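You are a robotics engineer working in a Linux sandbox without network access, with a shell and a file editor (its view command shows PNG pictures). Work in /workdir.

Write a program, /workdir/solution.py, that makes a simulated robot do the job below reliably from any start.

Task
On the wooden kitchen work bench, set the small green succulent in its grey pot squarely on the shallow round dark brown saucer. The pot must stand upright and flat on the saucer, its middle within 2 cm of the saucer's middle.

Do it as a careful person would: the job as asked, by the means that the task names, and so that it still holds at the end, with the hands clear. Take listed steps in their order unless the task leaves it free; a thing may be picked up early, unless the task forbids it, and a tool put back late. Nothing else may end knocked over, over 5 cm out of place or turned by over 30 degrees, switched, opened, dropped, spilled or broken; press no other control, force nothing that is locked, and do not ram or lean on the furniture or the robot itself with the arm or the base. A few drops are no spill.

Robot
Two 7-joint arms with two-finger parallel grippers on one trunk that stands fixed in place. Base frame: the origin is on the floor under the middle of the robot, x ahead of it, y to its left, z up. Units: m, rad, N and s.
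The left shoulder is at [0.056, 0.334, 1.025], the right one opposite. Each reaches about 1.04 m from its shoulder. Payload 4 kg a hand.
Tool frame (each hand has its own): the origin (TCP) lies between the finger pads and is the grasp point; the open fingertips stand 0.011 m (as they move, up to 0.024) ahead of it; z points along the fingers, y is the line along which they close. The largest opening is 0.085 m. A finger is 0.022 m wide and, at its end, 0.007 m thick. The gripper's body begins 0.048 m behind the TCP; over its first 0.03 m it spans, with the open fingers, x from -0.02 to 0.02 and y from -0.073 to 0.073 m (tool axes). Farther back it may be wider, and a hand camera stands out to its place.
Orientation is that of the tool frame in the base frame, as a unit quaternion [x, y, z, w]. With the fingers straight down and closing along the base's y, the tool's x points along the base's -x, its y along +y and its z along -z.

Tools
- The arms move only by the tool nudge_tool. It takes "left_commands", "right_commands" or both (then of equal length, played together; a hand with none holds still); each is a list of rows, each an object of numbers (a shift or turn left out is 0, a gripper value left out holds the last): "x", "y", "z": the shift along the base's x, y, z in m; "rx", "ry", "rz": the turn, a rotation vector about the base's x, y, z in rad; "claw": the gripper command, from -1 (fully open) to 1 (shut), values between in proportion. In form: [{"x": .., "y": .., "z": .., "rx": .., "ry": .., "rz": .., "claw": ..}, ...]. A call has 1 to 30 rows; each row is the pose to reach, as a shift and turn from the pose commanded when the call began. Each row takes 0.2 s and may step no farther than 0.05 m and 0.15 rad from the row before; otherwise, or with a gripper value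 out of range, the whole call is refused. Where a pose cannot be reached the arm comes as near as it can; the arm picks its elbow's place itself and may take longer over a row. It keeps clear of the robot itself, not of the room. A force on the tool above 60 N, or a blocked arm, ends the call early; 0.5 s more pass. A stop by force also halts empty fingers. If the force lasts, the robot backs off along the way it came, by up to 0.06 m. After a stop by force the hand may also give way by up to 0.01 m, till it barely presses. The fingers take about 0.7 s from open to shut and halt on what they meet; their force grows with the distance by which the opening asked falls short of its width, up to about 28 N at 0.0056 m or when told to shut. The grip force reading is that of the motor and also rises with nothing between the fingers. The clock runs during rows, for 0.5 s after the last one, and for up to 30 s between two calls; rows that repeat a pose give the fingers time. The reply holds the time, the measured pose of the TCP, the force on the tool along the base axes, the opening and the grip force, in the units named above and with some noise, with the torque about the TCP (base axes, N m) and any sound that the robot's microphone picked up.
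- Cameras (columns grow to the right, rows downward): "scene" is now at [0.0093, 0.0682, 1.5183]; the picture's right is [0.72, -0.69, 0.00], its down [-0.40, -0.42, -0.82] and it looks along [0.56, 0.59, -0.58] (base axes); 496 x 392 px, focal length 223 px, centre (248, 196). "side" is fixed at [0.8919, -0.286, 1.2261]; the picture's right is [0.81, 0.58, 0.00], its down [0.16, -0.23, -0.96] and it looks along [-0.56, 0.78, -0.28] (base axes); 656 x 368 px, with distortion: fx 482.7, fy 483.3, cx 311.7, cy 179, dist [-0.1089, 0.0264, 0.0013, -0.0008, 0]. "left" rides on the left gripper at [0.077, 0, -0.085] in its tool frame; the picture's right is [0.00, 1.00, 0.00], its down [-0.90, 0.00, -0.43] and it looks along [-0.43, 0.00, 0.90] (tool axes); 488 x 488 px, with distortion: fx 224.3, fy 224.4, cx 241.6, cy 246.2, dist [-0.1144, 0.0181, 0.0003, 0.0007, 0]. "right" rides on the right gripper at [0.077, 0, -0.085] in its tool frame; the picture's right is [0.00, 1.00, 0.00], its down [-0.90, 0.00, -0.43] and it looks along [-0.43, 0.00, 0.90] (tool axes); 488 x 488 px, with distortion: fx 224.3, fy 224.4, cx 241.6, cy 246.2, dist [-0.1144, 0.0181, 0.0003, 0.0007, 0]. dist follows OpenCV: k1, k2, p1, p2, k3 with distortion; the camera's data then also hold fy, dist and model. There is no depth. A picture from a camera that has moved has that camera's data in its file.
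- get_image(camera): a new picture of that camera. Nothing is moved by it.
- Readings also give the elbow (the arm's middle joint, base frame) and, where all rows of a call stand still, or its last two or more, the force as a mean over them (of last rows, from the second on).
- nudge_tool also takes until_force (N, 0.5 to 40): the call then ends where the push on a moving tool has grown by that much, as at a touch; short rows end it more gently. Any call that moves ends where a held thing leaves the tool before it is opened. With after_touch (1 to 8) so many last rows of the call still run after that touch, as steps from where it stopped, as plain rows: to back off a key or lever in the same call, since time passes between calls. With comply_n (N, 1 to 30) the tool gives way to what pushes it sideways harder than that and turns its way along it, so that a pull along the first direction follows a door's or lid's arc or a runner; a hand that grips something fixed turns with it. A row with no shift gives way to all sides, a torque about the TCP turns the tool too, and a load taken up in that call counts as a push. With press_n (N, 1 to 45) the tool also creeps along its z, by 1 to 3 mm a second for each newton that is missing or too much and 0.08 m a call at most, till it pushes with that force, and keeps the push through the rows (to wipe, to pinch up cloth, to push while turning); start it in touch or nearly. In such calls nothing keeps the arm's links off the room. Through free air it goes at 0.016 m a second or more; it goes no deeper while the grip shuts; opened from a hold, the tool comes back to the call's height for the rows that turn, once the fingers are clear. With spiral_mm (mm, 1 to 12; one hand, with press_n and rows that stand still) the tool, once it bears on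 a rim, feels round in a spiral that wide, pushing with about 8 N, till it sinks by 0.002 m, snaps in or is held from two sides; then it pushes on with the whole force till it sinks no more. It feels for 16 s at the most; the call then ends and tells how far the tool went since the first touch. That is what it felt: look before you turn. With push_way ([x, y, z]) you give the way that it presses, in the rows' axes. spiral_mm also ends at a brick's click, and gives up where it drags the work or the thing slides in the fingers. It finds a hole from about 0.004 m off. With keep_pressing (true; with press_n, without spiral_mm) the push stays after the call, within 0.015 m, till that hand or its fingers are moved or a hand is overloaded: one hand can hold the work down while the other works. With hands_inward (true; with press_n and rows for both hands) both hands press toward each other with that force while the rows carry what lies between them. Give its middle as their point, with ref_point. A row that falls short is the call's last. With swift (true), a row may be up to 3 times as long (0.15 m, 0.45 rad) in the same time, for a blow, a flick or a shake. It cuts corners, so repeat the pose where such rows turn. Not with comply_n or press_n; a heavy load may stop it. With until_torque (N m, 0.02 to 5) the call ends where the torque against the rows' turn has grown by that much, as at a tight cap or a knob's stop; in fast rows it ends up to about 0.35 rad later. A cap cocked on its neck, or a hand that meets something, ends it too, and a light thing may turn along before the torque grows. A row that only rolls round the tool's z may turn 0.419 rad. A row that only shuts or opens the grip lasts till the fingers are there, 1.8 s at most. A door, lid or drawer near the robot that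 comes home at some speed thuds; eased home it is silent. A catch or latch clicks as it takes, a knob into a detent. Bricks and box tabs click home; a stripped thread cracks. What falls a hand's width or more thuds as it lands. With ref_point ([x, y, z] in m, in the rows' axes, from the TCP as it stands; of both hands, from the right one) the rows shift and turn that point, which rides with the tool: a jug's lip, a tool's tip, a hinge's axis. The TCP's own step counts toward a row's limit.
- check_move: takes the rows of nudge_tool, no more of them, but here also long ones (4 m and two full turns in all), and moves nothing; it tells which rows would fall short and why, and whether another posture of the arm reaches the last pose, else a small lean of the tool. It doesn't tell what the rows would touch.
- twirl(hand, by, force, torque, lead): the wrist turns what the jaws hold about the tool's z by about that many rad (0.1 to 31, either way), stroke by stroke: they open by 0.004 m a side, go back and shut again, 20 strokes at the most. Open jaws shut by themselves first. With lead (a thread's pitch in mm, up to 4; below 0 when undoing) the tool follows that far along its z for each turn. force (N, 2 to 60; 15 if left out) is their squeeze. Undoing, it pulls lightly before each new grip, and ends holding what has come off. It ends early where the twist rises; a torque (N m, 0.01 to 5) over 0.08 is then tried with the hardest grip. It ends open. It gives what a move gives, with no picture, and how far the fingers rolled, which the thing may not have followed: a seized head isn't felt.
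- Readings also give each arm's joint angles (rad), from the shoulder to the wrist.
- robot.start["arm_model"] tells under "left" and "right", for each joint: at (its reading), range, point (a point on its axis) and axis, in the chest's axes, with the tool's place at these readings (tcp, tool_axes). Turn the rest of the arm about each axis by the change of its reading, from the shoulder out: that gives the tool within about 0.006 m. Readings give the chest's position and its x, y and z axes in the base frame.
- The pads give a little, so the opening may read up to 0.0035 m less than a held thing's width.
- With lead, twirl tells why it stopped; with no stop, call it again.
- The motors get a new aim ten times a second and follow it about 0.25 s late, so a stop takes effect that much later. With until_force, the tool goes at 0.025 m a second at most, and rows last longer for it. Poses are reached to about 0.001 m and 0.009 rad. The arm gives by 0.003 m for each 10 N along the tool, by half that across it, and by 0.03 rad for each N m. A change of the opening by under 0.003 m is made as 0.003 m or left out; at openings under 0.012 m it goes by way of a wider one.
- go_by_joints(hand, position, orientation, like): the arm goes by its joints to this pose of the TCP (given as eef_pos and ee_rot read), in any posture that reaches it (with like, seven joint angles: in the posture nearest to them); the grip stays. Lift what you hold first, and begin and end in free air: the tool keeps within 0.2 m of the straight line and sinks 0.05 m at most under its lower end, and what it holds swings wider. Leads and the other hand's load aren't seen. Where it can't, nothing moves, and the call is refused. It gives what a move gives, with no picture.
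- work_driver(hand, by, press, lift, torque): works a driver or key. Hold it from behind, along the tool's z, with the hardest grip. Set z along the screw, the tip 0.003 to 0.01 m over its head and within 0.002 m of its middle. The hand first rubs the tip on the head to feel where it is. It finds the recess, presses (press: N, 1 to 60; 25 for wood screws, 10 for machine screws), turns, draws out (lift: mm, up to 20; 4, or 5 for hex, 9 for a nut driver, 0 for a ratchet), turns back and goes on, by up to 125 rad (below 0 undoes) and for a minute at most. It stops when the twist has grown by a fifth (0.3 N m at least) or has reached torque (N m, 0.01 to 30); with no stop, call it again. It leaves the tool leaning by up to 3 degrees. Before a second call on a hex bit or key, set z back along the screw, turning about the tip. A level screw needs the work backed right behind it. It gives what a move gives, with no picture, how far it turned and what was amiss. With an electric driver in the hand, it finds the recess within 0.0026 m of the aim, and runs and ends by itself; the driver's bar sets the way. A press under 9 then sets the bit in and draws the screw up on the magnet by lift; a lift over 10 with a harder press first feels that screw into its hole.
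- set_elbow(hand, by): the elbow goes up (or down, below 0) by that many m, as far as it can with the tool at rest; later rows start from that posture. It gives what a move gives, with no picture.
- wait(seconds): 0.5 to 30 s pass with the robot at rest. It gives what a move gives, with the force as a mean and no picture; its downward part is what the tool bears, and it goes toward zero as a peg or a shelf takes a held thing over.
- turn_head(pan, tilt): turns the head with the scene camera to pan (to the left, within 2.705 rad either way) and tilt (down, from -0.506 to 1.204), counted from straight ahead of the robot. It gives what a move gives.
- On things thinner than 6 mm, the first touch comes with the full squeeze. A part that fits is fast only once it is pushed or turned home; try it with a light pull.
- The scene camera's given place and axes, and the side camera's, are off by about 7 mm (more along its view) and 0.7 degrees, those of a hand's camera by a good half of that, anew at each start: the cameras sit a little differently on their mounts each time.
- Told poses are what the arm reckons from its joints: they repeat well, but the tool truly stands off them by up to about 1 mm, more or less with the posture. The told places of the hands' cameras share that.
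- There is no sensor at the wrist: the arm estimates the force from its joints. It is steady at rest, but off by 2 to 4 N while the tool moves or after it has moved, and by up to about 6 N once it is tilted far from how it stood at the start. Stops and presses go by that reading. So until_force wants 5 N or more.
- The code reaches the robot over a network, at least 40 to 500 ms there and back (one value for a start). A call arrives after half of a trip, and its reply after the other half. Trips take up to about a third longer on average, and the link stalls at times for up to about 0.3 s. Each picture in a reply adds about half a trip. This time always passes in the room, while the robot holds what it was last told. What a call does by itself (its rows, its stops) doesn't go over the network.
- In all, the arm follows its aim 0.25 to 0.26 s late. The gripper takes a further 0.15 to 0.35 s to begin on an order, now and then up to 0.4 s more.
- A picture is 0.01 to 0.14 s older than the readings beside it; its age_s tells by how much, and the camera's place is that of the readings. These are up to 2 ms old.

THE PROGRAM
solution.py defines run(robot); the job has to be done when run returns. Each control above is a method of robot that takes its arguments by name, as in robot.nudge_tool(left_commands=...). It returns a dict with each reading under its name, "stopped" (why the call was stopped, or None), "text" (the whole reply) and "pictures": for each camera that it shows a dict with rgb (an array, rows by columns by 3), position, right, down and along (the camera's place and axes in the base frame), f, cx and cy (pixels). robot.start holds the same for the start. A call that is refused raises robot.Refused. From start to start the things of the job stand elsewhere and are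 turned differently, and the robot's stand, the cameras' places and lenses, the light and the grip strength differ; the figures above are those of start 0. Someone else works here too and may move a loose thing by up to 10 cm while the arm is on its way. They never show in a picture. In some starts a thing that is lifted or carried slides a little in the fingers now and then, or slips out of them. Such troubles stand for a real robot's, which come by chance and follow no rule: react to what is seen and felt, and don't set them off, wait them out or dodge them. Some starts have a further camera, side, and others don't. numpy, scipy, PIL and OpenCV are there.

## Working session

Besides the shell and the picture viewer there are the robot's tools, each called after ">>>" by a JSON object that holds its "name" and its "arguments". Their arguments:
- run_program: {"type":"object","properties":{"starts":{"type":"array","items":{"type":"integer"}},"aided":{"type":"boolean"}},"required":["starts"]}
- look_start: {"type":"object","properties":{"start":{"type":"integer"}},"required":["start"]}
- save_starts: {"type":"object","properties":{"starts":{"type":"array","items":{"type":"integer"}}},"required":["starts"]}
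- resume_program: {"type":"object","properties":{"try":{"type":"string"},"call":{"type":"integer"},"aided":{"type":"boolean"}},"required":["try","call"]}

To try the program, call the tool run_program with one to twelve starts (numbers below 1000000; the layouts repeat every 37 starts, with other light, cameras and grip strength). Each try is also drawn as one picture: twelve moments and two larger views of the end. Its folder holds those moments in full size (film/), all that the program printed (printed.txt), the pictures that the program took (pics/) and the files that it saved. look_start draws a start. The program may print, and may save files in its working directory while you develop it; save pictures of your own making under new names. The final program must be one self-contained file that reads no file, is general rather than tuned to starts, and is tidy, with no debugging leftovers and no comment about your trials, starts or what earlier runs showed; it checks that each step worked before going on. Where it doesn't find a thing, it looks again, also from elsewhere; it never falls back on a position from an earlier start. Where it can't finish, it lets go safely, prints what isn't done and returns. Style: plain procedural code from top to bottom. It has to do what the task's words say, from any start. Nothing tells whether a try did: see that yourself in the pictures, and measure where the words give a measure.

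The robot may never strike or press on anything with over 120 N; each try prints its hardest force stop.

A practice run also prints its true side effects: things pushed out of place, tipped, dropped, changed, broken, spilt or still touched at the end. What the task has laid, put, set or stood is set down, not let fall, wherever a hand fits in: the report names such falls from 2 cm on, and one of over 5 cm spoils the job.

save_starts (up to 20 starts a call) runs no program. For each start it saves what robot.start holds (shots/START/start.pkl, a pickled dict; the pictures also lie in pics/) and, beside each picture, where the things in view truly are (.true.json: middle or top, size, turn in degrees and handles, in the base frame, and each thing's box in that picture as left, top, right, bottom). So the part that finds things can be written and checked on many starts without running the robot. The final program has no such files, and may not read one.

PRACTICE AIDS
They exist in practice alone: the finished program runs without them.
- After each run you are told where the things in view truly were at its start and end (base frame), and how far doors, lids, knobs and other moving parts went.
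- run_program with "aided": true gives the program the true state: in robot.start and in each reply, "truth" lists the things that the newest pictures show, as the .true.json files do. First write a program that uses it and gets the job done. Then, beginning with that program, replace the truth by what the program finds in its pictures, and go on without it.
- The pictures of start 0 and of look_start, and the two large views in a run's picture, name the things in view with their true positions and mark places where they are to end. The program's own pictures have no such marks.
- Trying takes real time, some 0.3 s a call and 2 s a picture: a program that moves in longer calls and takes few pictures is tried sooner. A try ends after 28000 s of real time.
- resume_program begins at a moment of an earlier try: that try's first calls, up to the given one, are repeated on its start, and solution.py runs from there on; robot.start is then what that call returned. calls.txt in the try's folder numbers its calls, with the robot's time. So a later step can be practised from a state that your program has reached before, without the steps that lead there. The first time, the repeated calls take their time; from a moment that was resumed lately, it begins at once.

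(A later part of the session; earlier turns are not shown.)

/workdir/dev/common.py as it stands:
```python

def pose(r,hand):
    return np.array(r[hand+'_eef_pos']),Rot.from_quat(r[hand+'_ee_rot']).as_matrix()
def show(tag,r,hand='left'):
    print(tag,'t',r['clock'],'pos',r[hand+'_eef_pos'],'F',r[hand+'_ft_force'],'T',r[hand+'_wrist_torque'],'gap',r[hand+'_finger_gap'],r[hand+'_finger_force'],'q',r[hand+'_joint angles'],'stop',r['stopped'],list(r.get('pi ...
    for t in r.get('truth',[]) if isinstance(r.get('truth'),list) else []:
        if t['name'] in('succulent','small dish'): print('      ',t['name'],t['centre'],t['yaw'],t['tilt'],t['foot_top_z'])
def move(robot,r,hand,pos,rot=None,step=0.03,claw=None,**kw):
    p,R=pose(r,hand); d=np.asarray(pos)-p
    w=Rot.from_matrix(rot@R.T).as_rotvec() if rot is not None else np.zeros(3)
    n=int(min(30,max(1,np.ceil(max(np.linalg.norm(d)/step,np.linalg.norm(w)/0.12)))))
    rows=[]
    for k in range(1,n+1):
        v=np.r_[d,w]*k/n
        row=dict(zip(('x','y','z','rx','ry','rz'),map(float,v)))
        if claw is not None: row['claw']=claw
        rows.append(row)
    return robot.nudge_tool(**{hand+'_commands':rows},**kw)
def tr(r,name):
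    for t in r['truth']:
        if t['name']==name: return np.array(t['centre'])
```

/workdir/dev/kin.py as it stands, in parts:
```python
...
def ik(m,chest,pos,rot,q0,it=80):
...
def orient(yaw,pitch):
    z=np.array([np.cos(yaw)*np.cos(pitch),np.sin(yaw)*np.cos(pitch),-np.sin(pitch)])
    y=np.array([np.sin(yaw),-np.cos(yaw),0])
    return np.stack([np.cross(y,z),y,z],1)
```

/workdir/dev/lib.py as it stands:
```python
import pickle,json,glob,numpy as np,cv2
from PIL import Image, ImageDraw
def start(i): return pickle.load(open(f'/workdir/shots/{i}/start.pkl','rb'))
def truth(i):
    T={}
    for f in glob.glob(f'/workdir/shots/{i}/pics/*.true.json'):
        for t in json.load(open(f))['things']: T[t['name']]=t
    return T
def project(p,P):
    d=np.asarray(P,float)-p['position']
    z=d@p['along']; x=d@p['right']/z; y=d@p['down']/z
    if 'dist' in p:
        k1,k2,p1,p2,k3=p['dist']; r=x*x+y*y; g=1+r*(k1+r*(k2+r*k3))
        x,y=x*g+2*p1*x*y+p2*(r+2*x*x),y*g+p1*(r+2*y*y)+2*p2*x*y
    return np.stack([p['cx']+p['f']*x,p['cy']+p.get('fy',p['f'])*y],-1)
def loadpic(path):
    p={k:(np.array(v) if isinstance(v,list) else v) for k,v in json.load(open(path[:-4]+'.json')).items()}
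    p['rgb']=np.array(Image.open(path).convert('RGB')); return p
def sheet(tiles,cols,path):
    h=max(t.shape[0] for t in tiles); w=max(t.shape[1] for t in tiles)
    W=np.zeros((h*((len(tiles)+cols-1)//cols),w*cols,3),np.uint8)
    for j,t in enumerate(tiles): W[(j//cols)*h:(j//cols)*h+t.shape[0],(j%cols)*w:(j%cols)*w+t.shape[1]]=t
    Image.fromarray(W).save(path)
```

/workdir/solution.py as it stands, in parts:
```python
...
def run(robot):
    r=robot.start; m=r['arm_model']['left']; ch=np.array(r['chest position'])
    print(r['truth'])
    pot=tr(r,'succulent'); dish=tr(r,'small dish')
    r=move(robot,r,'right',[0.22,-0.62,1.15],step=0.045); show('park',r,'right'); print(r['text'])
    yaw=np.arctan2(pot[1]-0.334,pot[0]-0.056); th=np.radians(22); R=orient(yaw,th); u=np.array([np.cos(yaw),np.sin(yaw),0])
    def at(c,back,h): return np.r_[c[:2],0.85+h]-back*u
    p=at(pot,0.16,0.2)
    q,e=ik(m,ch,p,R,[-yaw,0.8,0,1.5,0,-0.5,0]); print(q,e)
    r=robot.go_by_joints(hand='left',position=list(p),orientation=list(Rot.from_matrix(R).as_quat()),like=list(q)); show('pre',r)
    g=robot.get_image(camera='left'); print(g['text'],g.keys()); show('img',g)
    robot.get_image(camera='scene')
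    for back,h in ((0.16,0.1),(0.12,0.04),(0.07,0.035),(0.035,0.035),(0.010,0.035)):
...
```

```bash
cd /workdir; python3 - <<'E'
for f in ('dev/common.py','solution.py'):
    s=open(f).read()
    s=s.replace("    print(tag,'t',r['clock']","    if 'clock' in r: print(tag,'t',r['clock']")
    s=s.replace("[0.22,-0.62,1.15]","[0.35,-0.45,1.2]")
    open(f,'w').write(s)
E
ls runs/002_start10 runs/002_start10/*; cat runs/002_start10/calls.txt
```

```text
runs/002_start10/calls.txt
runs/002_start10/film.png
runs/002_start10/printed.txt
runs/002_start10/solution.py

runs/002_start10:
calls.txt
film
film.png
pics
printed.txt
solution.py

runs/002_start10/film:
00_0s.png
01_0s.png
02_0s.png
03_12s.png
04_12s.png
05_12s.png
06_12s.png
07_12s.png
08_12s.png
09_13s.png
10_13s.png
11_13s.png

runs/002_start10/pics:
000_left.json
000_left.png
000_right.json
000_right.png
000_scene.json
000_scene.png
000_side.json
000_side.png
004_left.json
004_left.png
1 4.1 s nudge_tool
2 12.4 s go_by_joints
3 12.6 s get_image
```

>>> {"name": "run_program", "arguments": {"starts": [10], "aided": true}}

```text
start 10: the program ran to its end; ended at 67 s after 53 calls; force stops 0; side effects: none; picture: runs/003_start10/film.png
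truly, at the start (base frame, m): succulent middle [0.797, 0.046, 0.902], turned -36.0 degrees; small dish middle [0.641, -0.177, 0.86], turned 41.0 degrees; coffee mill crank middle [0.79, -0.341, 1.039], turned to 0.0 degrees (shut 0.0, open 360.0); mug middle [0.75, -0.352, 0.895], turned -5.0 degrees; oil pot middle [0.636, -0.481, 0.868], turned -45.0 degrees
truly, at the end (base frame, m): succulent middle [0.642, -0.177, 0.908], turned -60.0 degrees; small dish middle [0.642, -0.177, 0.86], turned 41.0 degrees; third bench drawer middle [0.737, -0.203, 0.704], slid to 0.0 (shut 0.0, open 0.4); mug middle [0.75, -0.352, 0.895], turned -5.0 degrees; coffee mill drawer middle [0.826, -0.289, 0.882], slid to -0.0 (shut 0.0, open 0.065); coffee mill hopper middle [0.834, -0.297, 0.969], turned -135.0 degrees; coffee mill crank middle [0.79, -0.341, 1.039], turned to 0.0 degrees (shut 0.0, open 360.0); coffee mill middle [0.834, -0.297, 0.898], turned -135.0 degrees; kitchen scale tare button middle [0.897, -0.176, 0.869], slid to -0.0 (shut 0.0, open 0.002); sesame mortar middle [0.537, -0.622, 0.882], turned -45.0 degrees; oil pot middle [0.636, -0.481, 0.868], turned -45.0 degrees
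truly, parts that move: coffee mill crank turns from 0 (shut) to 360 (open) degrees: 0 at the start, 0 to 0 on the way, 0 at the end; kitchen scale tare button slides from 0 (shut) to 2 (open) mm: -0 at the start, -0 to -0 on the way, -0 at the end; third bench drawer slides from 0 (shut) to 400 (open) mm: 0 at the start, 0 to 0 on the way, 0 at the end; coffee mill drawer slides from 0 (shut) to 65 (open) mm: -0 at the start, -0 to -0 on the way, -0 at the end; second bench drawer slides from 0 (shut) to 400 (open) mm: 0 at the start, 0 to 0 on the way, 0 at the end; fourth bench drawer slides from 0 (shut) to 400 (open) mm: 0 at the start, 0 to 0 on the way, 0 at the end
.86] 41.0 0 [0.85, 0.869]
clock: 60.0
left_eef_pos: [0.6336, -0.1703, 0.8911]
left_ee_rot: [0.774, -0.292, 0.525, 0.198]
left_ft_force: [2.4, -0.2, -2.5]
left_wrist_torque: [-0.05, -0.08, 0.11]
left_finger_gap: 0.0824
left_finger_force: 35.0
left_joint angles: [0.632, 0.911, -0.122, 1.763, -0.035, -0.721, 0.12]
left_elbow: [0.331, 0.138, 1.283]
right_eef_pos: [0.3498, -0.4499, 1.1999]
right_ee_rot: [0.0, 1.0, 0.0, 0.001]
right_ft_force: [2.1, 2.6, -1.0]
right_wrist_torque: [-0.45, 0.36, 0.1]
right_finger_gap: 0.0853
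right_finger_force: 0.0
right_joint angles: [-1.524, 0.428, -1.791, 1.328, 0.438, 1.881, 2.995]
right_elbow: [0.055, -0.499, 1.4099]
left joints allow a turn about the tool's z of: [5.76, -5.585]
chest position: [-0.0, -0.0, 1.0249]
chest axes: [[1.0, 0.0, 0.0], [0.0, 1.0, 0.0], [0.0, 0.0, 1.0]]
head pan, tilt: [0.103, 0.761]
stopped in row 18 (left hand): the force on the tool changed by as much as was asked; the commanded pose now lies on the row's line, as far along as the tool got
       succulent [0.642, -0.177, 0.908] -60.0 0 [0.855, 0.961]
       small dish [0.642, -0.177, 0.86] 41.0 0 [0.85, 0.869]
open t 61.8 pos [0.6333, -0.1701, 0.8912] F [4.2, -0.8, -2.6] T [-0.01, -0.12, -0.01] gap 0.0853 0.1 q [0.634, 0.904, -0.122, 1.759, -0.038, -0.7, 0.122] stop None []
       succulent [0.642, -0.177, 0.908] -60.0 0 [0.855, 0.961]
       small dish [0.642, -0.177, 0.86] 41.0 0 [0.85, 0.869]
       succulent [0.642, -0.177, 0.908] -60.0 0 [0.855, 0.961]
       small dish [0.642, -0.177, 0.86] 41.0 0 [0.85, 0.869]
back t 64.3 pos [0.5805, -0.1239, 0.891] F [2.1, 0.1, -1.8] T [-0.04, -0.17, 0.03] gap 0.0853 0.0 q [0.62, 0.845, -0.131, 2.009, -0.03, -0.897, 0.115] stop None []
       succulent [0.642, -0.177, 0.908] -60.0 0 [0.855, 0.961]
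       small dish [0.642, -0.177, 0.86] 41.0 0 [0.85, 0.869]
       succulent [0.642, -0.177, 0.908] -60.0 0 [0.855, 0.961]
       small dish [0.642, -0.177, 0.86] 41.0 0 [0.85, 0.869]
back t 66.4 pos [0.5277, -0.0775, 0.9403] F [2.9, 0.6, -2.1] T [-0.17, -0.2, -0.12] gap 0.0853 0.0 q [0.609, 0.66, -0.145, 2.236, -0.052, -0.944, 0.11] stop None []
       succulent [0.642, -0.177, 0.908] -60.0 0 [0.855, 0.961]
       small dish [0.642, -0.177, 0.86] 41.0 0 [0.85, 0.869]
       succulent [0.642, -0.177, 0.908] -60.0 0 [0.855, 0.961]
       small dish [0.642, -0.177, 0.86] 41.0 0 [0.85, 0.869]
       succulent [0.642, -0.177, 0.908] -60.0 0 [0.855, 0.961]
       small dish [0.642, -0.177, 0.86] 41.0 0 [0.85, 0.869]
```

```bash
cd /workdir; grep -v "small dish \[0.641, -0.177" runs/003_start10/printed.txt | sed -n '19,200p' | uniq | cut -c1-190 | grep -v '^left\|^right\|^chest' | head -70; ls runs/003_start10/pics/*.png | xargs -n1 basename | tr '\n' ' '
cat > dev/sheet.py <<'E'
import sys; sys.path.insert(0,'/workdir/dev')
from lib import *
d=sys.argv[1]; cams=sys.argv[2].split(','); fs=[f for f in sorted(glob.glob(d+'/pics/*.png')) if any(f.endswith(c+'.png') for c in cams)]
if len(sys.argv)>3: fs=eval('fs['+sys.argv[3]+']')
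tiles=[]
for f in fs:
    im=Image.open(f).convert('RGB'); ImageDraw.Draw(im).text((3,3),f.split('/')[-1],fill=(0,255,255)); tiles.append(np.array(im))
sheet(tiles,4,'/tmp/a.png')
E
python3 dev/sheet.py runs/003_start10 left 1:
```

```text
head pan, tilt: [0.103, 0.761]
[ 3.46867489e-01  3.73580239e-01 -1.71550555e-02  2.12072615e+00
  9.65894553e-03 -5.39493492e-01  5.89082013e-04] 4.243212160230165e-05
pre t 10.8 pos [0.6478, 0.1039, 1.0495] F [3.9, -0.7, -1.2] T [-0.11, 0.05, -0.01] gap 0.0853 0.0 q [0.34, 0.374, -0.028, 2.121, 0.0, -0.538, 0.009] stop None []
       succulent [0.797, 0.046, 0.902] -36.0 0 [0.85, 0.955]
taken dict_keys(['stopped', 'text', 'taken', 'truth', 'pictures'])
       succulent [0.797, 0.046, 0.902] -36.0 0 [0.85, 0.955]
app 0.16 t 13.7 pos [0.6478, 0.1039, 0.9498] F [3.5, -1.3, -2.5] T [-0.15, 0.03, 0.29] gap 0.0853 0.0 q [0.339, 0.63, -0.026, 2.206, 0.012, -0.883, 0.014] stop None []
       succulent [0.797, 0.046, 0.902] -36.0 0 [0.85, 0.955]
app 0.12 t 15.8 pos [0.6853, 0.0894, 0.8908] F [4.6, -0.7, -0.7] T [0.1, 0.1, 0.25] gap 0.0853 0.1 q [0.351, 0.822, -0.019, 2.079, -0.003, -0.948, 0.017] stop None []
       succulent [0.797, 0.046, 0.902] -36.0 0 [0.85, 0.955]
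app 0.07 t 17.9 pos [0.732, 0.0718, 0.8848] F [3.2, -0.6, -0.3] T [0.13, 0.13, 0.15] gap 0.0853 0.1 q [0.344, 0.874, -0.021, 1.909, 0.014, -0.829, 0.014] stop None []
       succulent [0.797, 0.046, 0.902] -36.0 0 [0.85, 0.955]
app 0.035 t 19.6 pos [0.7644, 0.0587, 0.8852] F [3.9, -0.2, -2.3] T [-0.17, -0.14, 0.18] gap 0.0853 0.1 q [0.353, 0.904, -0.017, 1.784, -0.003, -0.728, 0.014] stop None []
       succulent [0.797, 0.046, 0.902] -36.0 0 [0.85, 0.955]
app 0.01 t 21.1 pos [0.7872, 0.0496, 0.8842] F [3.0, 0.0, -1.7] T [-0.08, -0.02, 0.15] gap 0.0853 0.1 q [0.358, 0.937, -0.014, 1.695, -0.005, -0.679, 0.017] stop None []
       succulent [0.797, 0.046, 0.902] -36.0 0 [0.85, 0.955]
h 0.035 t 22.8 pos [0.7883, 0.0501, 0.8859] F [2.5, -0.3, -2.5] T [-0.04, -0.25, 0.1] gap 0.0853 0.1 q [0.344, 0.937, -0.024, 1.695, 0.014, -0.682, 0.009] stop None []
       succulent [0.797, 0.046, 0.902] -36.0 0 [0.85, 0.955]
shut t 24.8 pos [0.7882, 0.0493, 0.8858] F [3.3, -0.6, -1.9] T [-0.08, -0.2, 0.18] gap 0.0832 37.5 q [0.347, 0.937, -0.023, 1.693, 0.01, -0.682, 0.01] stop None []
       succulent [0.797, 0.046, 0.902] -37.0 0 [0.85, 0.955]
open t 26.6 pos [0.7882, 0.0493, 0.8858] F [3.3, -0.6, -1.9] T [-0.09, -0.19, 0.16] gap 0.0853 0.0 q [0.347, 0.937, -0.023, 1.693, 0.01, -0.682, 0.01] stop None []
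       succulent [0.797, 0.046, 0.902] -37.0 0 [0.85, 0.955]
h 0.045 t 27.8 pos [0.7874, 0.0497, 0.8948] F [2.4, -1.4, -3.4] T [0.0, -0.27, 0.38] gap 0.0853 0.1 q [0.349, 0.913, -0.021, 1.693, 0.009, -0.646, 0.014] stop None []
       succulent [0.797, 0.046, 0.902] -37.0 0 [0.85, 0.955]
shut t 29.6 pos [0.7875, 0.0496, 0.895] F [2.1, -1.7, -3.5] T [0.04, -0.3, 0.44] gap 0.0828 37.8 q [0.349, 0.913, -0.021, 1.693, 0.007, -0.644, 0.014] stop None []
       succulent [0.797, 0.046, 0.902] -36.0 0 [0.85, 0.955]
open t 31.4 pos [0.7874, 0.0496, 0.8949] F [2.0, -1.6, -3.9] T [0.01, -0.34, 0.44] gap 0.0853 0.1 q [0.349, 0.913, -0.021, 1.693, 0.007, -0.644, 0.014] stop None []
       succulent [0.797, 0.046, 0.902] -36.0 0 [0.85, 0.955]
h 0.055 t 32.8 pos [0.7877, 0.0502, 0.9046] F [2.2, -1.3, -2.5] T [0.03, -0.29, 0.34] gap 0.0853 0.1 q [0.346, 0.899, -0.024, 1.7, 0.01, -0.649, 0.01] stop None []
       succulent [0.797, 0.046, 0.902] -36.0 0 [0.85, 0.955]
shut t 34.6 pos [0.7876, 0.0497, 0.905] F [2.5, -0.8, -2.2] T [-0.07, -0.11, 0.34] gap 0.0824 37.3 q [0.346, 0.897, -0.024, 1.698, 0.01, -0.649, 0.01] stop None []
       succulent [0.797, 0.046, 0.902] -36.0 0 [0.85, 0.955]
open t 36.4 pos [0.7876, 0.0497, 0.9051] F [2.5, -1.0, -2.6] T [-0.08, -0.17, 0.37] gap 0.0853 0.0 q [0.346, 0.897, -0.024, 1.698, 0.01, -0.649, 0.01] stop None []
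       succulent [0.797, 0.046, 0.902] -36.0 0 [0.85, 0.955]
h 0.035 t 38.1 pos [0.7879, 0.0498, 0.8849] F [3.4, -1.1, -0.9] T [-0.11, 0.11, 0.25] gap 0.0853 0.2 q [0.358, 0.934, -0.014, 1.691, -0.009, -0.667, 0.017] stop None []
       succulent [0.797, 0.046, 0.902] -36.0 0 [0.85, 0.955]
shut t 40.0 pos [0.7879, 0.0494, 0.8847] F [3.2, -1.1, -1.0] T [0.01, 0.03, 0.25] gap 0.0832 37.1 q [0.358, 0.934, -0.014, 1.691, -0.009, -0.667, 0.019] stop None []
       succulent [0.797, 0.046, 0.902] -37.0 0 [0.85, 0.955]
open t 41.8 pos [0.7879, 0.0494, 0.8847] F [3.4, -1.2, -1.3] T [0.0, 0.01, 0.26] gap 0.0853 0.0 q [0.358, 0.934, -0.014, 1.691, -0.009, -0.667, 0.019] stop None []
       succulent [0.797, 0.046, 0.902] -37.0 0 [0.85, 0.955]
shut t 43.6 pos [0.7878, 0.0494, 0.8847] F [3.6, -1.1, -1.1] T [-0.03, 0.07, 0.26] gap 0.0832 37.6 q [0.358, 0.934, -0.014, 1.691, -0.009, -0.667, 0.019] stop None []
       succulent [0.797, 0.046, 0.902] -37.0 0 [0.85, 0.955]
lift t 45.5 pos [0.7878, 0.0503, 0.9202] F [4.2, -0.2, -6.0] T [-0.17, 0.0, -0.04] gap 0.0824 34.2 q [0.346, 0.86, -0.024, 1.693, 0.009, -0.592, 0.016] stop None []
       succulent [0.798, 0.046, 0.937] -40.0 0 [0.884, 0.99]
carry t 49.8 pos [0.5507, -0.0986, 0.9206] F [3.7, 1.0, -4.2] T [-0.02, -0.03, -0.15] gap 0.0824 34.4 q [0.613, 0.737, -0.138, 2.138, -0.037, -0.918, 0.108] stop None []
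       succulent [0.559, -0.106, 0.938] -60.0 0 [0.885, 0.991]
       succulent [0.559, -0.106, 0.937] -60.0 0 [0.884, 0.99]
carry t 51.3 pos [0.5809, -0.1238, 0.9196] F [1.7, -0.4, -4.8] T [-0.11, 0.11, 0.01] gap 0.0824 34.5 q [0.616, 0.771, -0.134, 2.007, -0.037, -0.822, 0.113] stop None []
       succulent [0.589, -0.131, 0.937] -60.0 0 [0.884, 0.99]
       succulent [0.589, -0.131, 0.937] -60.0 0 [0.884, 0.989]
carry t 53.0 pos [0.6105, -0.1512, 0.9189] F [0.9, -0.1, -5.1] T [-0.12, -0.19, 0.19] gap 0.0824 34.7 q [0.627, 0.813, -0.127, 1.868, -0.045, -0.724, 0.119] stop None []
       succulent [0.619, -0.158, 0.936] -60.0 0 [0.883, 0.989]
       succulent [0.619, -0.158, 0.936] -60.0 0 [0.884, 0.989]
carry t 54.6 pos [0.6337, -0.1709, 0.9206] F [1.6, 0.1, -4.3] T [-0.14, 0.01, 0.07] gap 0.0824 34.0 q [0.644, 0.846, -0.113, 1.761, -0.066, -0.654, 0.133] stop None []
       succulent [0.642, -0.178, 0.938] -60.0 0 [0.885, 0.991]
       succulent [0.642, -0.177, 0.938] -60.0 0 [0.885, 0.991]
down t 60.0 pos [0.6336, -0.1703, 0.8911] F [2.4, -0.2, -2.5] T [-0.05, -0.08, 0.11] gap 0.0824 35.0 q [0.632, 0.911, -0.122, 1.763, -0.035, -0.721, 0.12] stop stopped in row 18 (left hand):
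       succulent [0.642, -0.177, 0.908] -60.0 0 [0.855, 0.961]
       small dish [0.642, -0.177, 0.86] 41.0 0 [0.85, 0.869]
clock: 60.0
head pan, tilt: [0.103, 0.761]
stopped in row 18 (left hand): the force on the tool changed by as much as was asked; the commanded pose now lies on the row's line, as far along as the tool got
       succulent [0.642, -0.177, 0.908] -60.0 0 [0.855, 0.961]
       small dish [0.642, -0.177, 0.86] 41.0 0 [0.85, 0.869]
open t 61.8 pos [0.6333, -0.1701, 0.8912] F [4.2, -0.8, -2.6] T [-0.01, -0.12, -0.01] gap 0.0853 0.1 q [0.634, 0.904, -0.122, 1.759, -0.038, -0.7, 0.122] stop None []
       succulent [0.642, -0.177, 0.908] -60.0 0 [0.855, 0.961]
       small dish [0.642, -0.177, 0.86] 41.0 0 [0.85, 0.869]
       succulent [0.642, -0.177, 0.908] -60.0 0 [0.855, 0.961]
       small dish [0.642, -0.177, 0.86] 41.0 0 [0.85, 0.869]
000_left.png 000_right.png 000_scene.png 000_side.png 004_left.png 005_scene.png 007_left.png 009_left.png 012_left.png 014_left.png 016_left.png 017_side.png 021_left.png 025_left.png 030_left.png 035_left.png 040_left.png 041_side.png 044_left.png 046_left.png 048_left.png 050_left.png 052_scene.png 054_side.png 057_left.png 059_left.png 062_left.png 063_side.png 
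```

View /tmp/a.png

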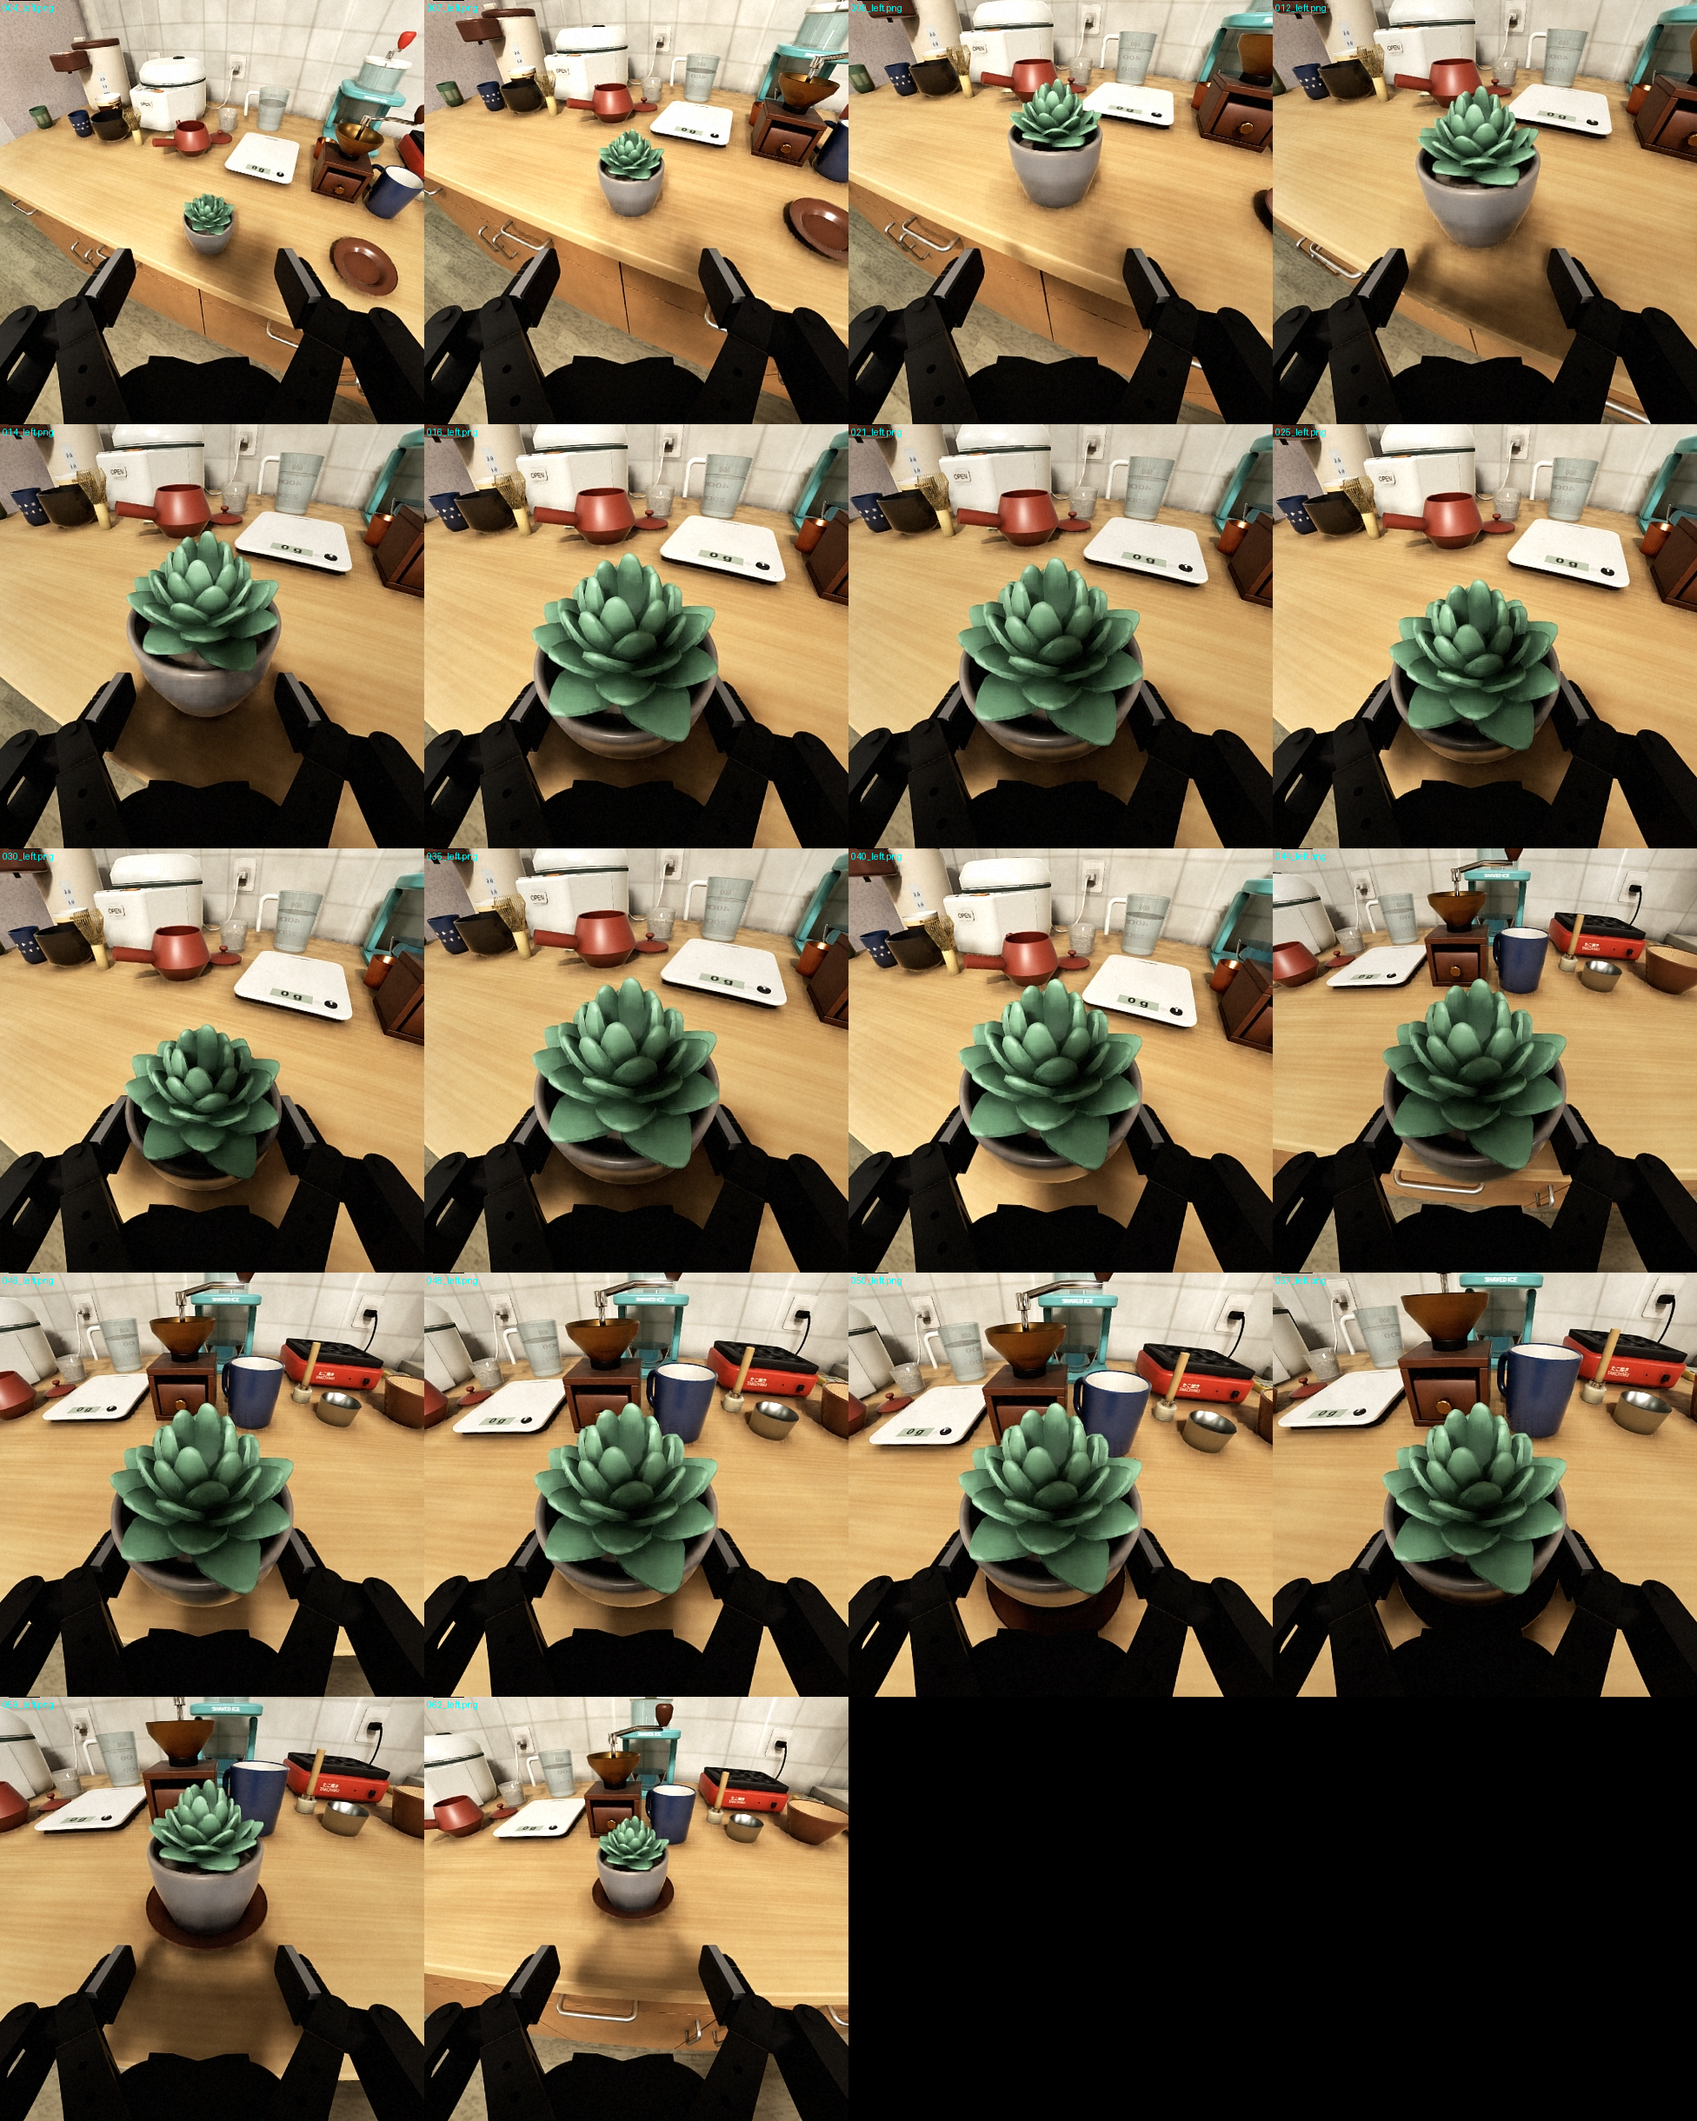

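View /workdir/runs/003_start10/film.png

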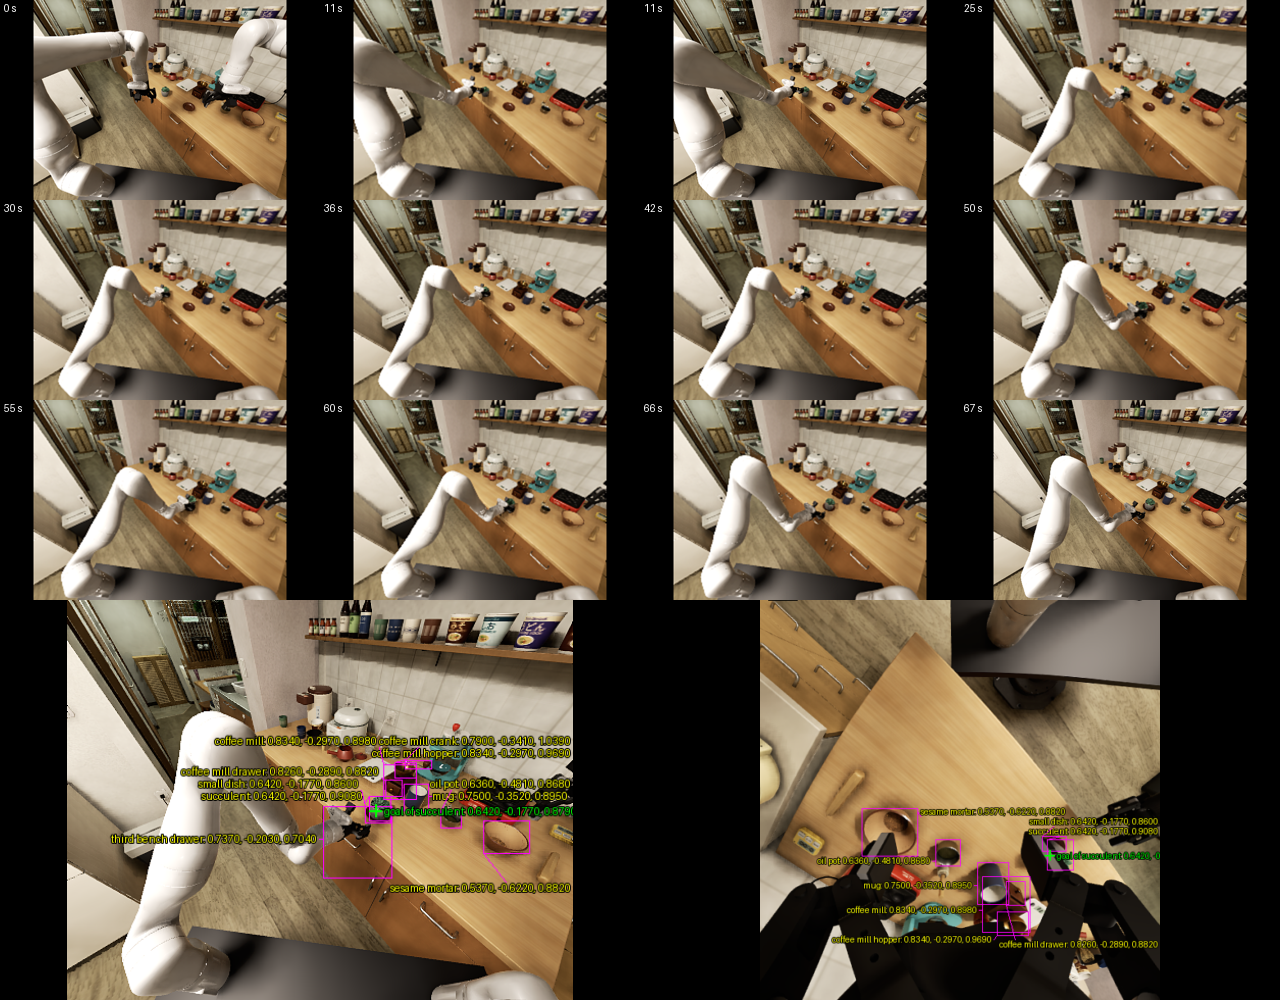

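```bash
cd /workdir; cat dev/kin.py dev/common.py > solution.py; cat >> solution.py <<'E'
def th_(r,n):
    t=[t for t in r['truth'] if t['name']==n][0]; return t
def run(robot):
    r=robot.start; m=r['arm_model']['left']; ch=np.array(r['chest position'])
    pot=tr(r,'succulent'); dish=tr(r,'small dish')
    r=move(robot,r,'right',[0.35,-0.45,1.2],step=0.045)
    yaw=np.arctan2(pot[1]-0.334,pot[0]-0.056); th=np.radians(22); R=orient(yaw,th); u=np.array([np.cos(yaw),np.sin(yaw),0]); v=np.array([-u[1],u[0],0])
    def at(c,back,h,side=0): return np.r_[c[:2],0.85+h]-back*u+side*v
    def rep(tag,r):
        g=robot.get_image(camera='side')
        p,_=pose(r,'left'); t=th_(g,'succulent'); d=th_(g,'small dish'); c=np.array(t['centre']); e=np.array(d['centre'])
        print(tag,'pot-tcp (fwd,side,up) mm',np.round(1000*np.array([(c-p)@u,(c-p)@v,(c-p)[2]]),1),'pot',c,t['yaw'],t['tilt'],t['foot_top_z'],'pot-dish',np.round(1000*np.array([(c-e)@u,(c-e)@v]),1),'dish',e,d['tilt'],'F',r['left_ft_force'],'gap',r['left_finger_gap'],'z',p[2],r['stopped'])
        return c,e
    p=at(pot,0.16,0.2)
    q,e=ik(m,ch,p,R,[-yaw,0.8,0,1.5,0,-0.5,0])
    r=robot.go_by_joints(hand='left',position=list(p),orientation=list(Rot.from_matrix(R).as_quat()),like=list(q))
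    r=move(robot,r,'left',at(pot,0.12,0.04),R,step=0.02)
    pot,dish=rep('start',r)
    for side,h in ((0.0015,0.035),(-0.003,0.035),(0.005,0.035),(-0.008,0.035),(0.003,0.028),(0,0.035)):
        r=move(robot,r,'left',at(pot,0.06,h,side),R,step=0.01); rep(f'--- side {side} h {h}',r)
        r=move(robot,r,'left',at(pot,0.007,h,side),R,step=0.004); rep('in',r)
        r=robot.nudge_tool(left_commands=[{'claw':1}]); rep('shut',r)
        if side==0: break
        r=robot.nudge_tool(left_commands=[{'claw':-1}])
        p,_=pose(r,'left')
        r=move(robot,r,'left',p-0.055*u,R,step=0.006); pot,dish=rep('out',r)
    r=move(robot,r,'left',at(pot,0.007,0.065),R,step=0.007); pot,dish=rep('lift',r)
    off=(pot-pose(r,'left')[0])@u
    yaw=np.arctan2(dish[1]-0.334,dish[0]-0.056); R=orient(yaw,th); u=np.array([np.cos(yaw),np.sin(yaw),0]); v=np.array([-u[1],u[0],0])
    for fw,side in ((0.002,0),(0,0.003),(-0.004,0),(0,-0.006),(0.008,0),(0,0.012),(0,0)):
        r=move(robot,r,'left',at(dish,off-fw,0.065,side),R,step=0.02); rep(f'--- above {fw} {side}',r)
        r=move(robot,r,'left',at(dish,off-fw,0.033,side),R,step=0.002,until_force=6); rep('down',r)
        r=robot.nudge_tool(left_commands=[{'claw':-1}]); rep('open',r)
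        p,_=pose(r,'left')
        r=move(robot,r,'left',p-0.055*u,R,step=0.006); pot,dish=rep('out',r)
        robot.get_image(camera='left')
        if fw==0 and side==0: break
        r=move(robot,r,'left',at(pot,0.06,0.041),R,step=0.01)
        r=move(robot,r,'left',at(pot,0.007,0.041),R,step=0.004)
        r=robot.nudge_tool(left_commands=[{'claw':1}])
        r=move(robot,r,'left',at(pot,0.007,0.065),R,step=0.007); pot,dish=rep('lift',r)
        off=(pot-pose(r,'left')[0])@u
E
```

```text
(no output)
```

>>> {"name": "run_program", "arguments": {"starts": [10], "aided": true}}

```text
start 10: the program ran to its end; ended at 209 s after 150 calls; force stops 0; side effects: none; picture: runs/004_start10/film.png
truly, at the start (base frame, m): succulent middle [0.797, 0.046, 0.902], turned -36.0 degrees; small dish middle [0.641, -0.177, 0.86], turned 41.0 degrees; coffee mill crank middle [0.79, -0.341, 1.039], turned to 0.0 degrees (shut 0.0, open 360.0); mug middle [0.75, -0.352, 0.895], turned -5.0 degrees; oil pot middle [0.636, -0.481, 0.868], turned -45.0 degrees
truly, at the end (base frame, m): succulent middle [0.642, -0.171, 0.908], turned -55.0 degrees; small dish middle [0.642, -0.171, 0.86], turned 46.0 degrees; third bench drawer middle [0.737, -0.203, 0.704], slid to 0.0 (shut 0.0, open 0.4); mug middle [0.75, -0.352, 0.895], turned -5.0 degrees; coffee mill drawer middle [0.826, -0.289, 0.882], slid to -0.0 (shut 0.0, open 0.065); coffee mill middle [0.834, -0.297, 0.898], turned -135.0 degrees; coffee mill hopper middle [0.834, -0.297, 0.969], turned -135.0 degrees; kitchen scale tare button middle [0.897, -0.176, 0.869], slid to -0.0 (shut 0.0, open 0.002); coffee mill crank middle [0.79, -0.341, 1.039], turned to 0.0 degrees (shut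 0.0, open 360.0); oil pot middle [0.636, -0.481, 0.868], turned -45.0 degrees; oil mop middle [0.718, -0.499, 0.904], turned -45.0 degrees; kitchen scale middle [0.997, -0.198, 0.859], turned -135.0 degrees; sesame mortar middle [0.537, -0.622, 0.882], turned -45.0 degrees; coffee bean cup middle [0.948, -0.368, 0.875], turned -45.0 degrees
truly, parts that move: coffee mill crank turns from 0 (shut) to 360 (open) degrees: 0 at the start, 0 to 0 on the way, 0 at the end; kitchen scale tare button slides from 0 (shut) to 2 (open) mm: -0 at the start, -0 to -0 on the way, -0 at the end; third bench drawer slides from 0 (shut) to 400 (open) mm: 0 at the start, 0 to 0 on the way, 0 at the end; coffee mill drawer slides from 0 (shut) to 65 (open) mm: -0 at the start, -0 to -0 on the way, -0 at the end; second bench drawer slides from 0 (shut) to 400 (open) mm: 0 at the start, 0 to 0 on the way, 0 at the end; fourth bench drawer slides from 0 (shut) to 400 (open) mm: 0 at the start, 0 to 0 on the way, 0 at the end
.7] dish [ 0.637 -0.176  0.86 ] 0 F [3.5, 0.4, -1.8] gap 0.0853 z 0.8956 None
out pot-tcp (fwd,side,up) mm [53.5  0.6 13.3] pot [ 0.636 -0.176  0.909] -54.0 4 [0.854, 0.965] pot-dish [-0.8 -0.7] dish [ 0.637 -0.176  0.86 ] 0 F [3.7, -0.1, -2.0] gap 0.0853 z 0.8957 None
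lift pot-tcp (fwd,side,up) mm [ 7.6 -0.  -9.8] pot [ 0.637 -0.177  0.908] -54.0 1 [0.855, 0.961] pot-dish [0. 0.] dish [ 0.637 -0.177  0.86 ] 0 F [3.0, -0.5, 1.1] gap 0.0824 z 0.9178 None
--- above 0 0.012 pot-tcp (fwd,side,up) mm [ 8.2 -0.7 -9.6] pot [ 0.642 -0.172  0.908] -55.0 1 [0.854, 0.961] pot-dish [0. 0.] dish [ 0.642 -0.172  0.86 ] 0 F [1.4, -3.6, 3.8] gap 0.0824 z 0.9176 None
down pot-tcp (fwd,side,up) mm [ 8.9 -0.2 -9.6] pot [ 0.643 -0.172  0.908] -55.0 1 [0.855, 0.961] pot-dish [ 1.4 -0.1] dish [ 0.642 -0.171  0.86 ] 0 F [2.9, 0.3, 0.1] gap 0.0824 z 0.9176 stopped in row 4 (left hand): the force on the tool changed by as much as was asked; the commanded pose now lies on the row's line, as far along as the tool got
open pot-tcp (fwd,side,up) mm [ 8.8 -0.2 -9.9] pot [ 0.643 -0.172  0.908] -55.0 1 [0.855, 0.962] pot-dish [ 1.4 -0.1] dish [ 0.642 -0.171  0.86 ] 0 F [3.2, 0.4, -0.3] gap 0.0853 z 0.9179 None
out pot-tcp (fwd,side,up) mm [63.3 -0.4 -9.1] pot [ 0.643 -0.172  0.908] -55.0 1 [0.855, 0.962] pot-dish [ 1.4 -0.1] dish [ 0.642 -0.171  0.86 ] 0 F [2.2, 0.5, -3.1] gap 0.0853 z 0.9171 None
lift pot-tcp (fwd,side,up) mm [ 6.5  0.2 16.8] pot [ 0.643 -0.171  0.931] -55.0 1 [0.877, 0.984] pot-dish [0.8 0.7] dish [ 0.642 -0.171  0.86 ] 0 F [2.9, -0.4, -4.6] gap 0.0832 z 0.9142 None
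--- above 0 0 pot-tcp (fwd,side,up) mm [ 6.4 -0.  15.4] pot [ 0.642 -0.171  0.931] -55.0 1 [0.878, 0.985] pot-dish [0. 0.] dish [ 0.642 -0.171  0.86 ] 0 F [1.7, -0.1, -5.1] gap 0.0832 z 0.9156 None
down pot-tcp (fwd,side,up) mm [ 6.2 -0.1 15.9] pot [ 0.642 -0.171  0.908] -55.0 1 [0.855, 0.961] pot-dish [0. 0.] dish [ 0.642 -0.171  0.86 ] 0 F [3.0, 0.4, -2.9] gap 0.0832 z 0.8921 stopped in row 16 (left hand): the force on the tool changed by as much as was asked; the commanded pose now lies on the row's line, as far along as the tool got
open pot-tcp (fwd,side,up) mm [ 6.2 -0.1 15.9] pot [ 0.642 -0.171  0.908] -55.0 1 [0.855, 0.961] pot-dish [0. 0.] dish [ 0.642 -0.171  0.86 ] 0 F [2.8, -0.2, -2.8] gap 0.0853 z 0.8921 None
out pot-tcp (fwd,side,up) mm [61.7  0.2 15.4] pot [ 0.642 -0.171  0.908] -55.0 1 [0.855, 0.961] pot-dish [0. 0.] dish [ 0.642 -0.171  0.86 ] 0 F [4.0, -1.0, -0.3] gap 0.0853 z 0.8926 None
```

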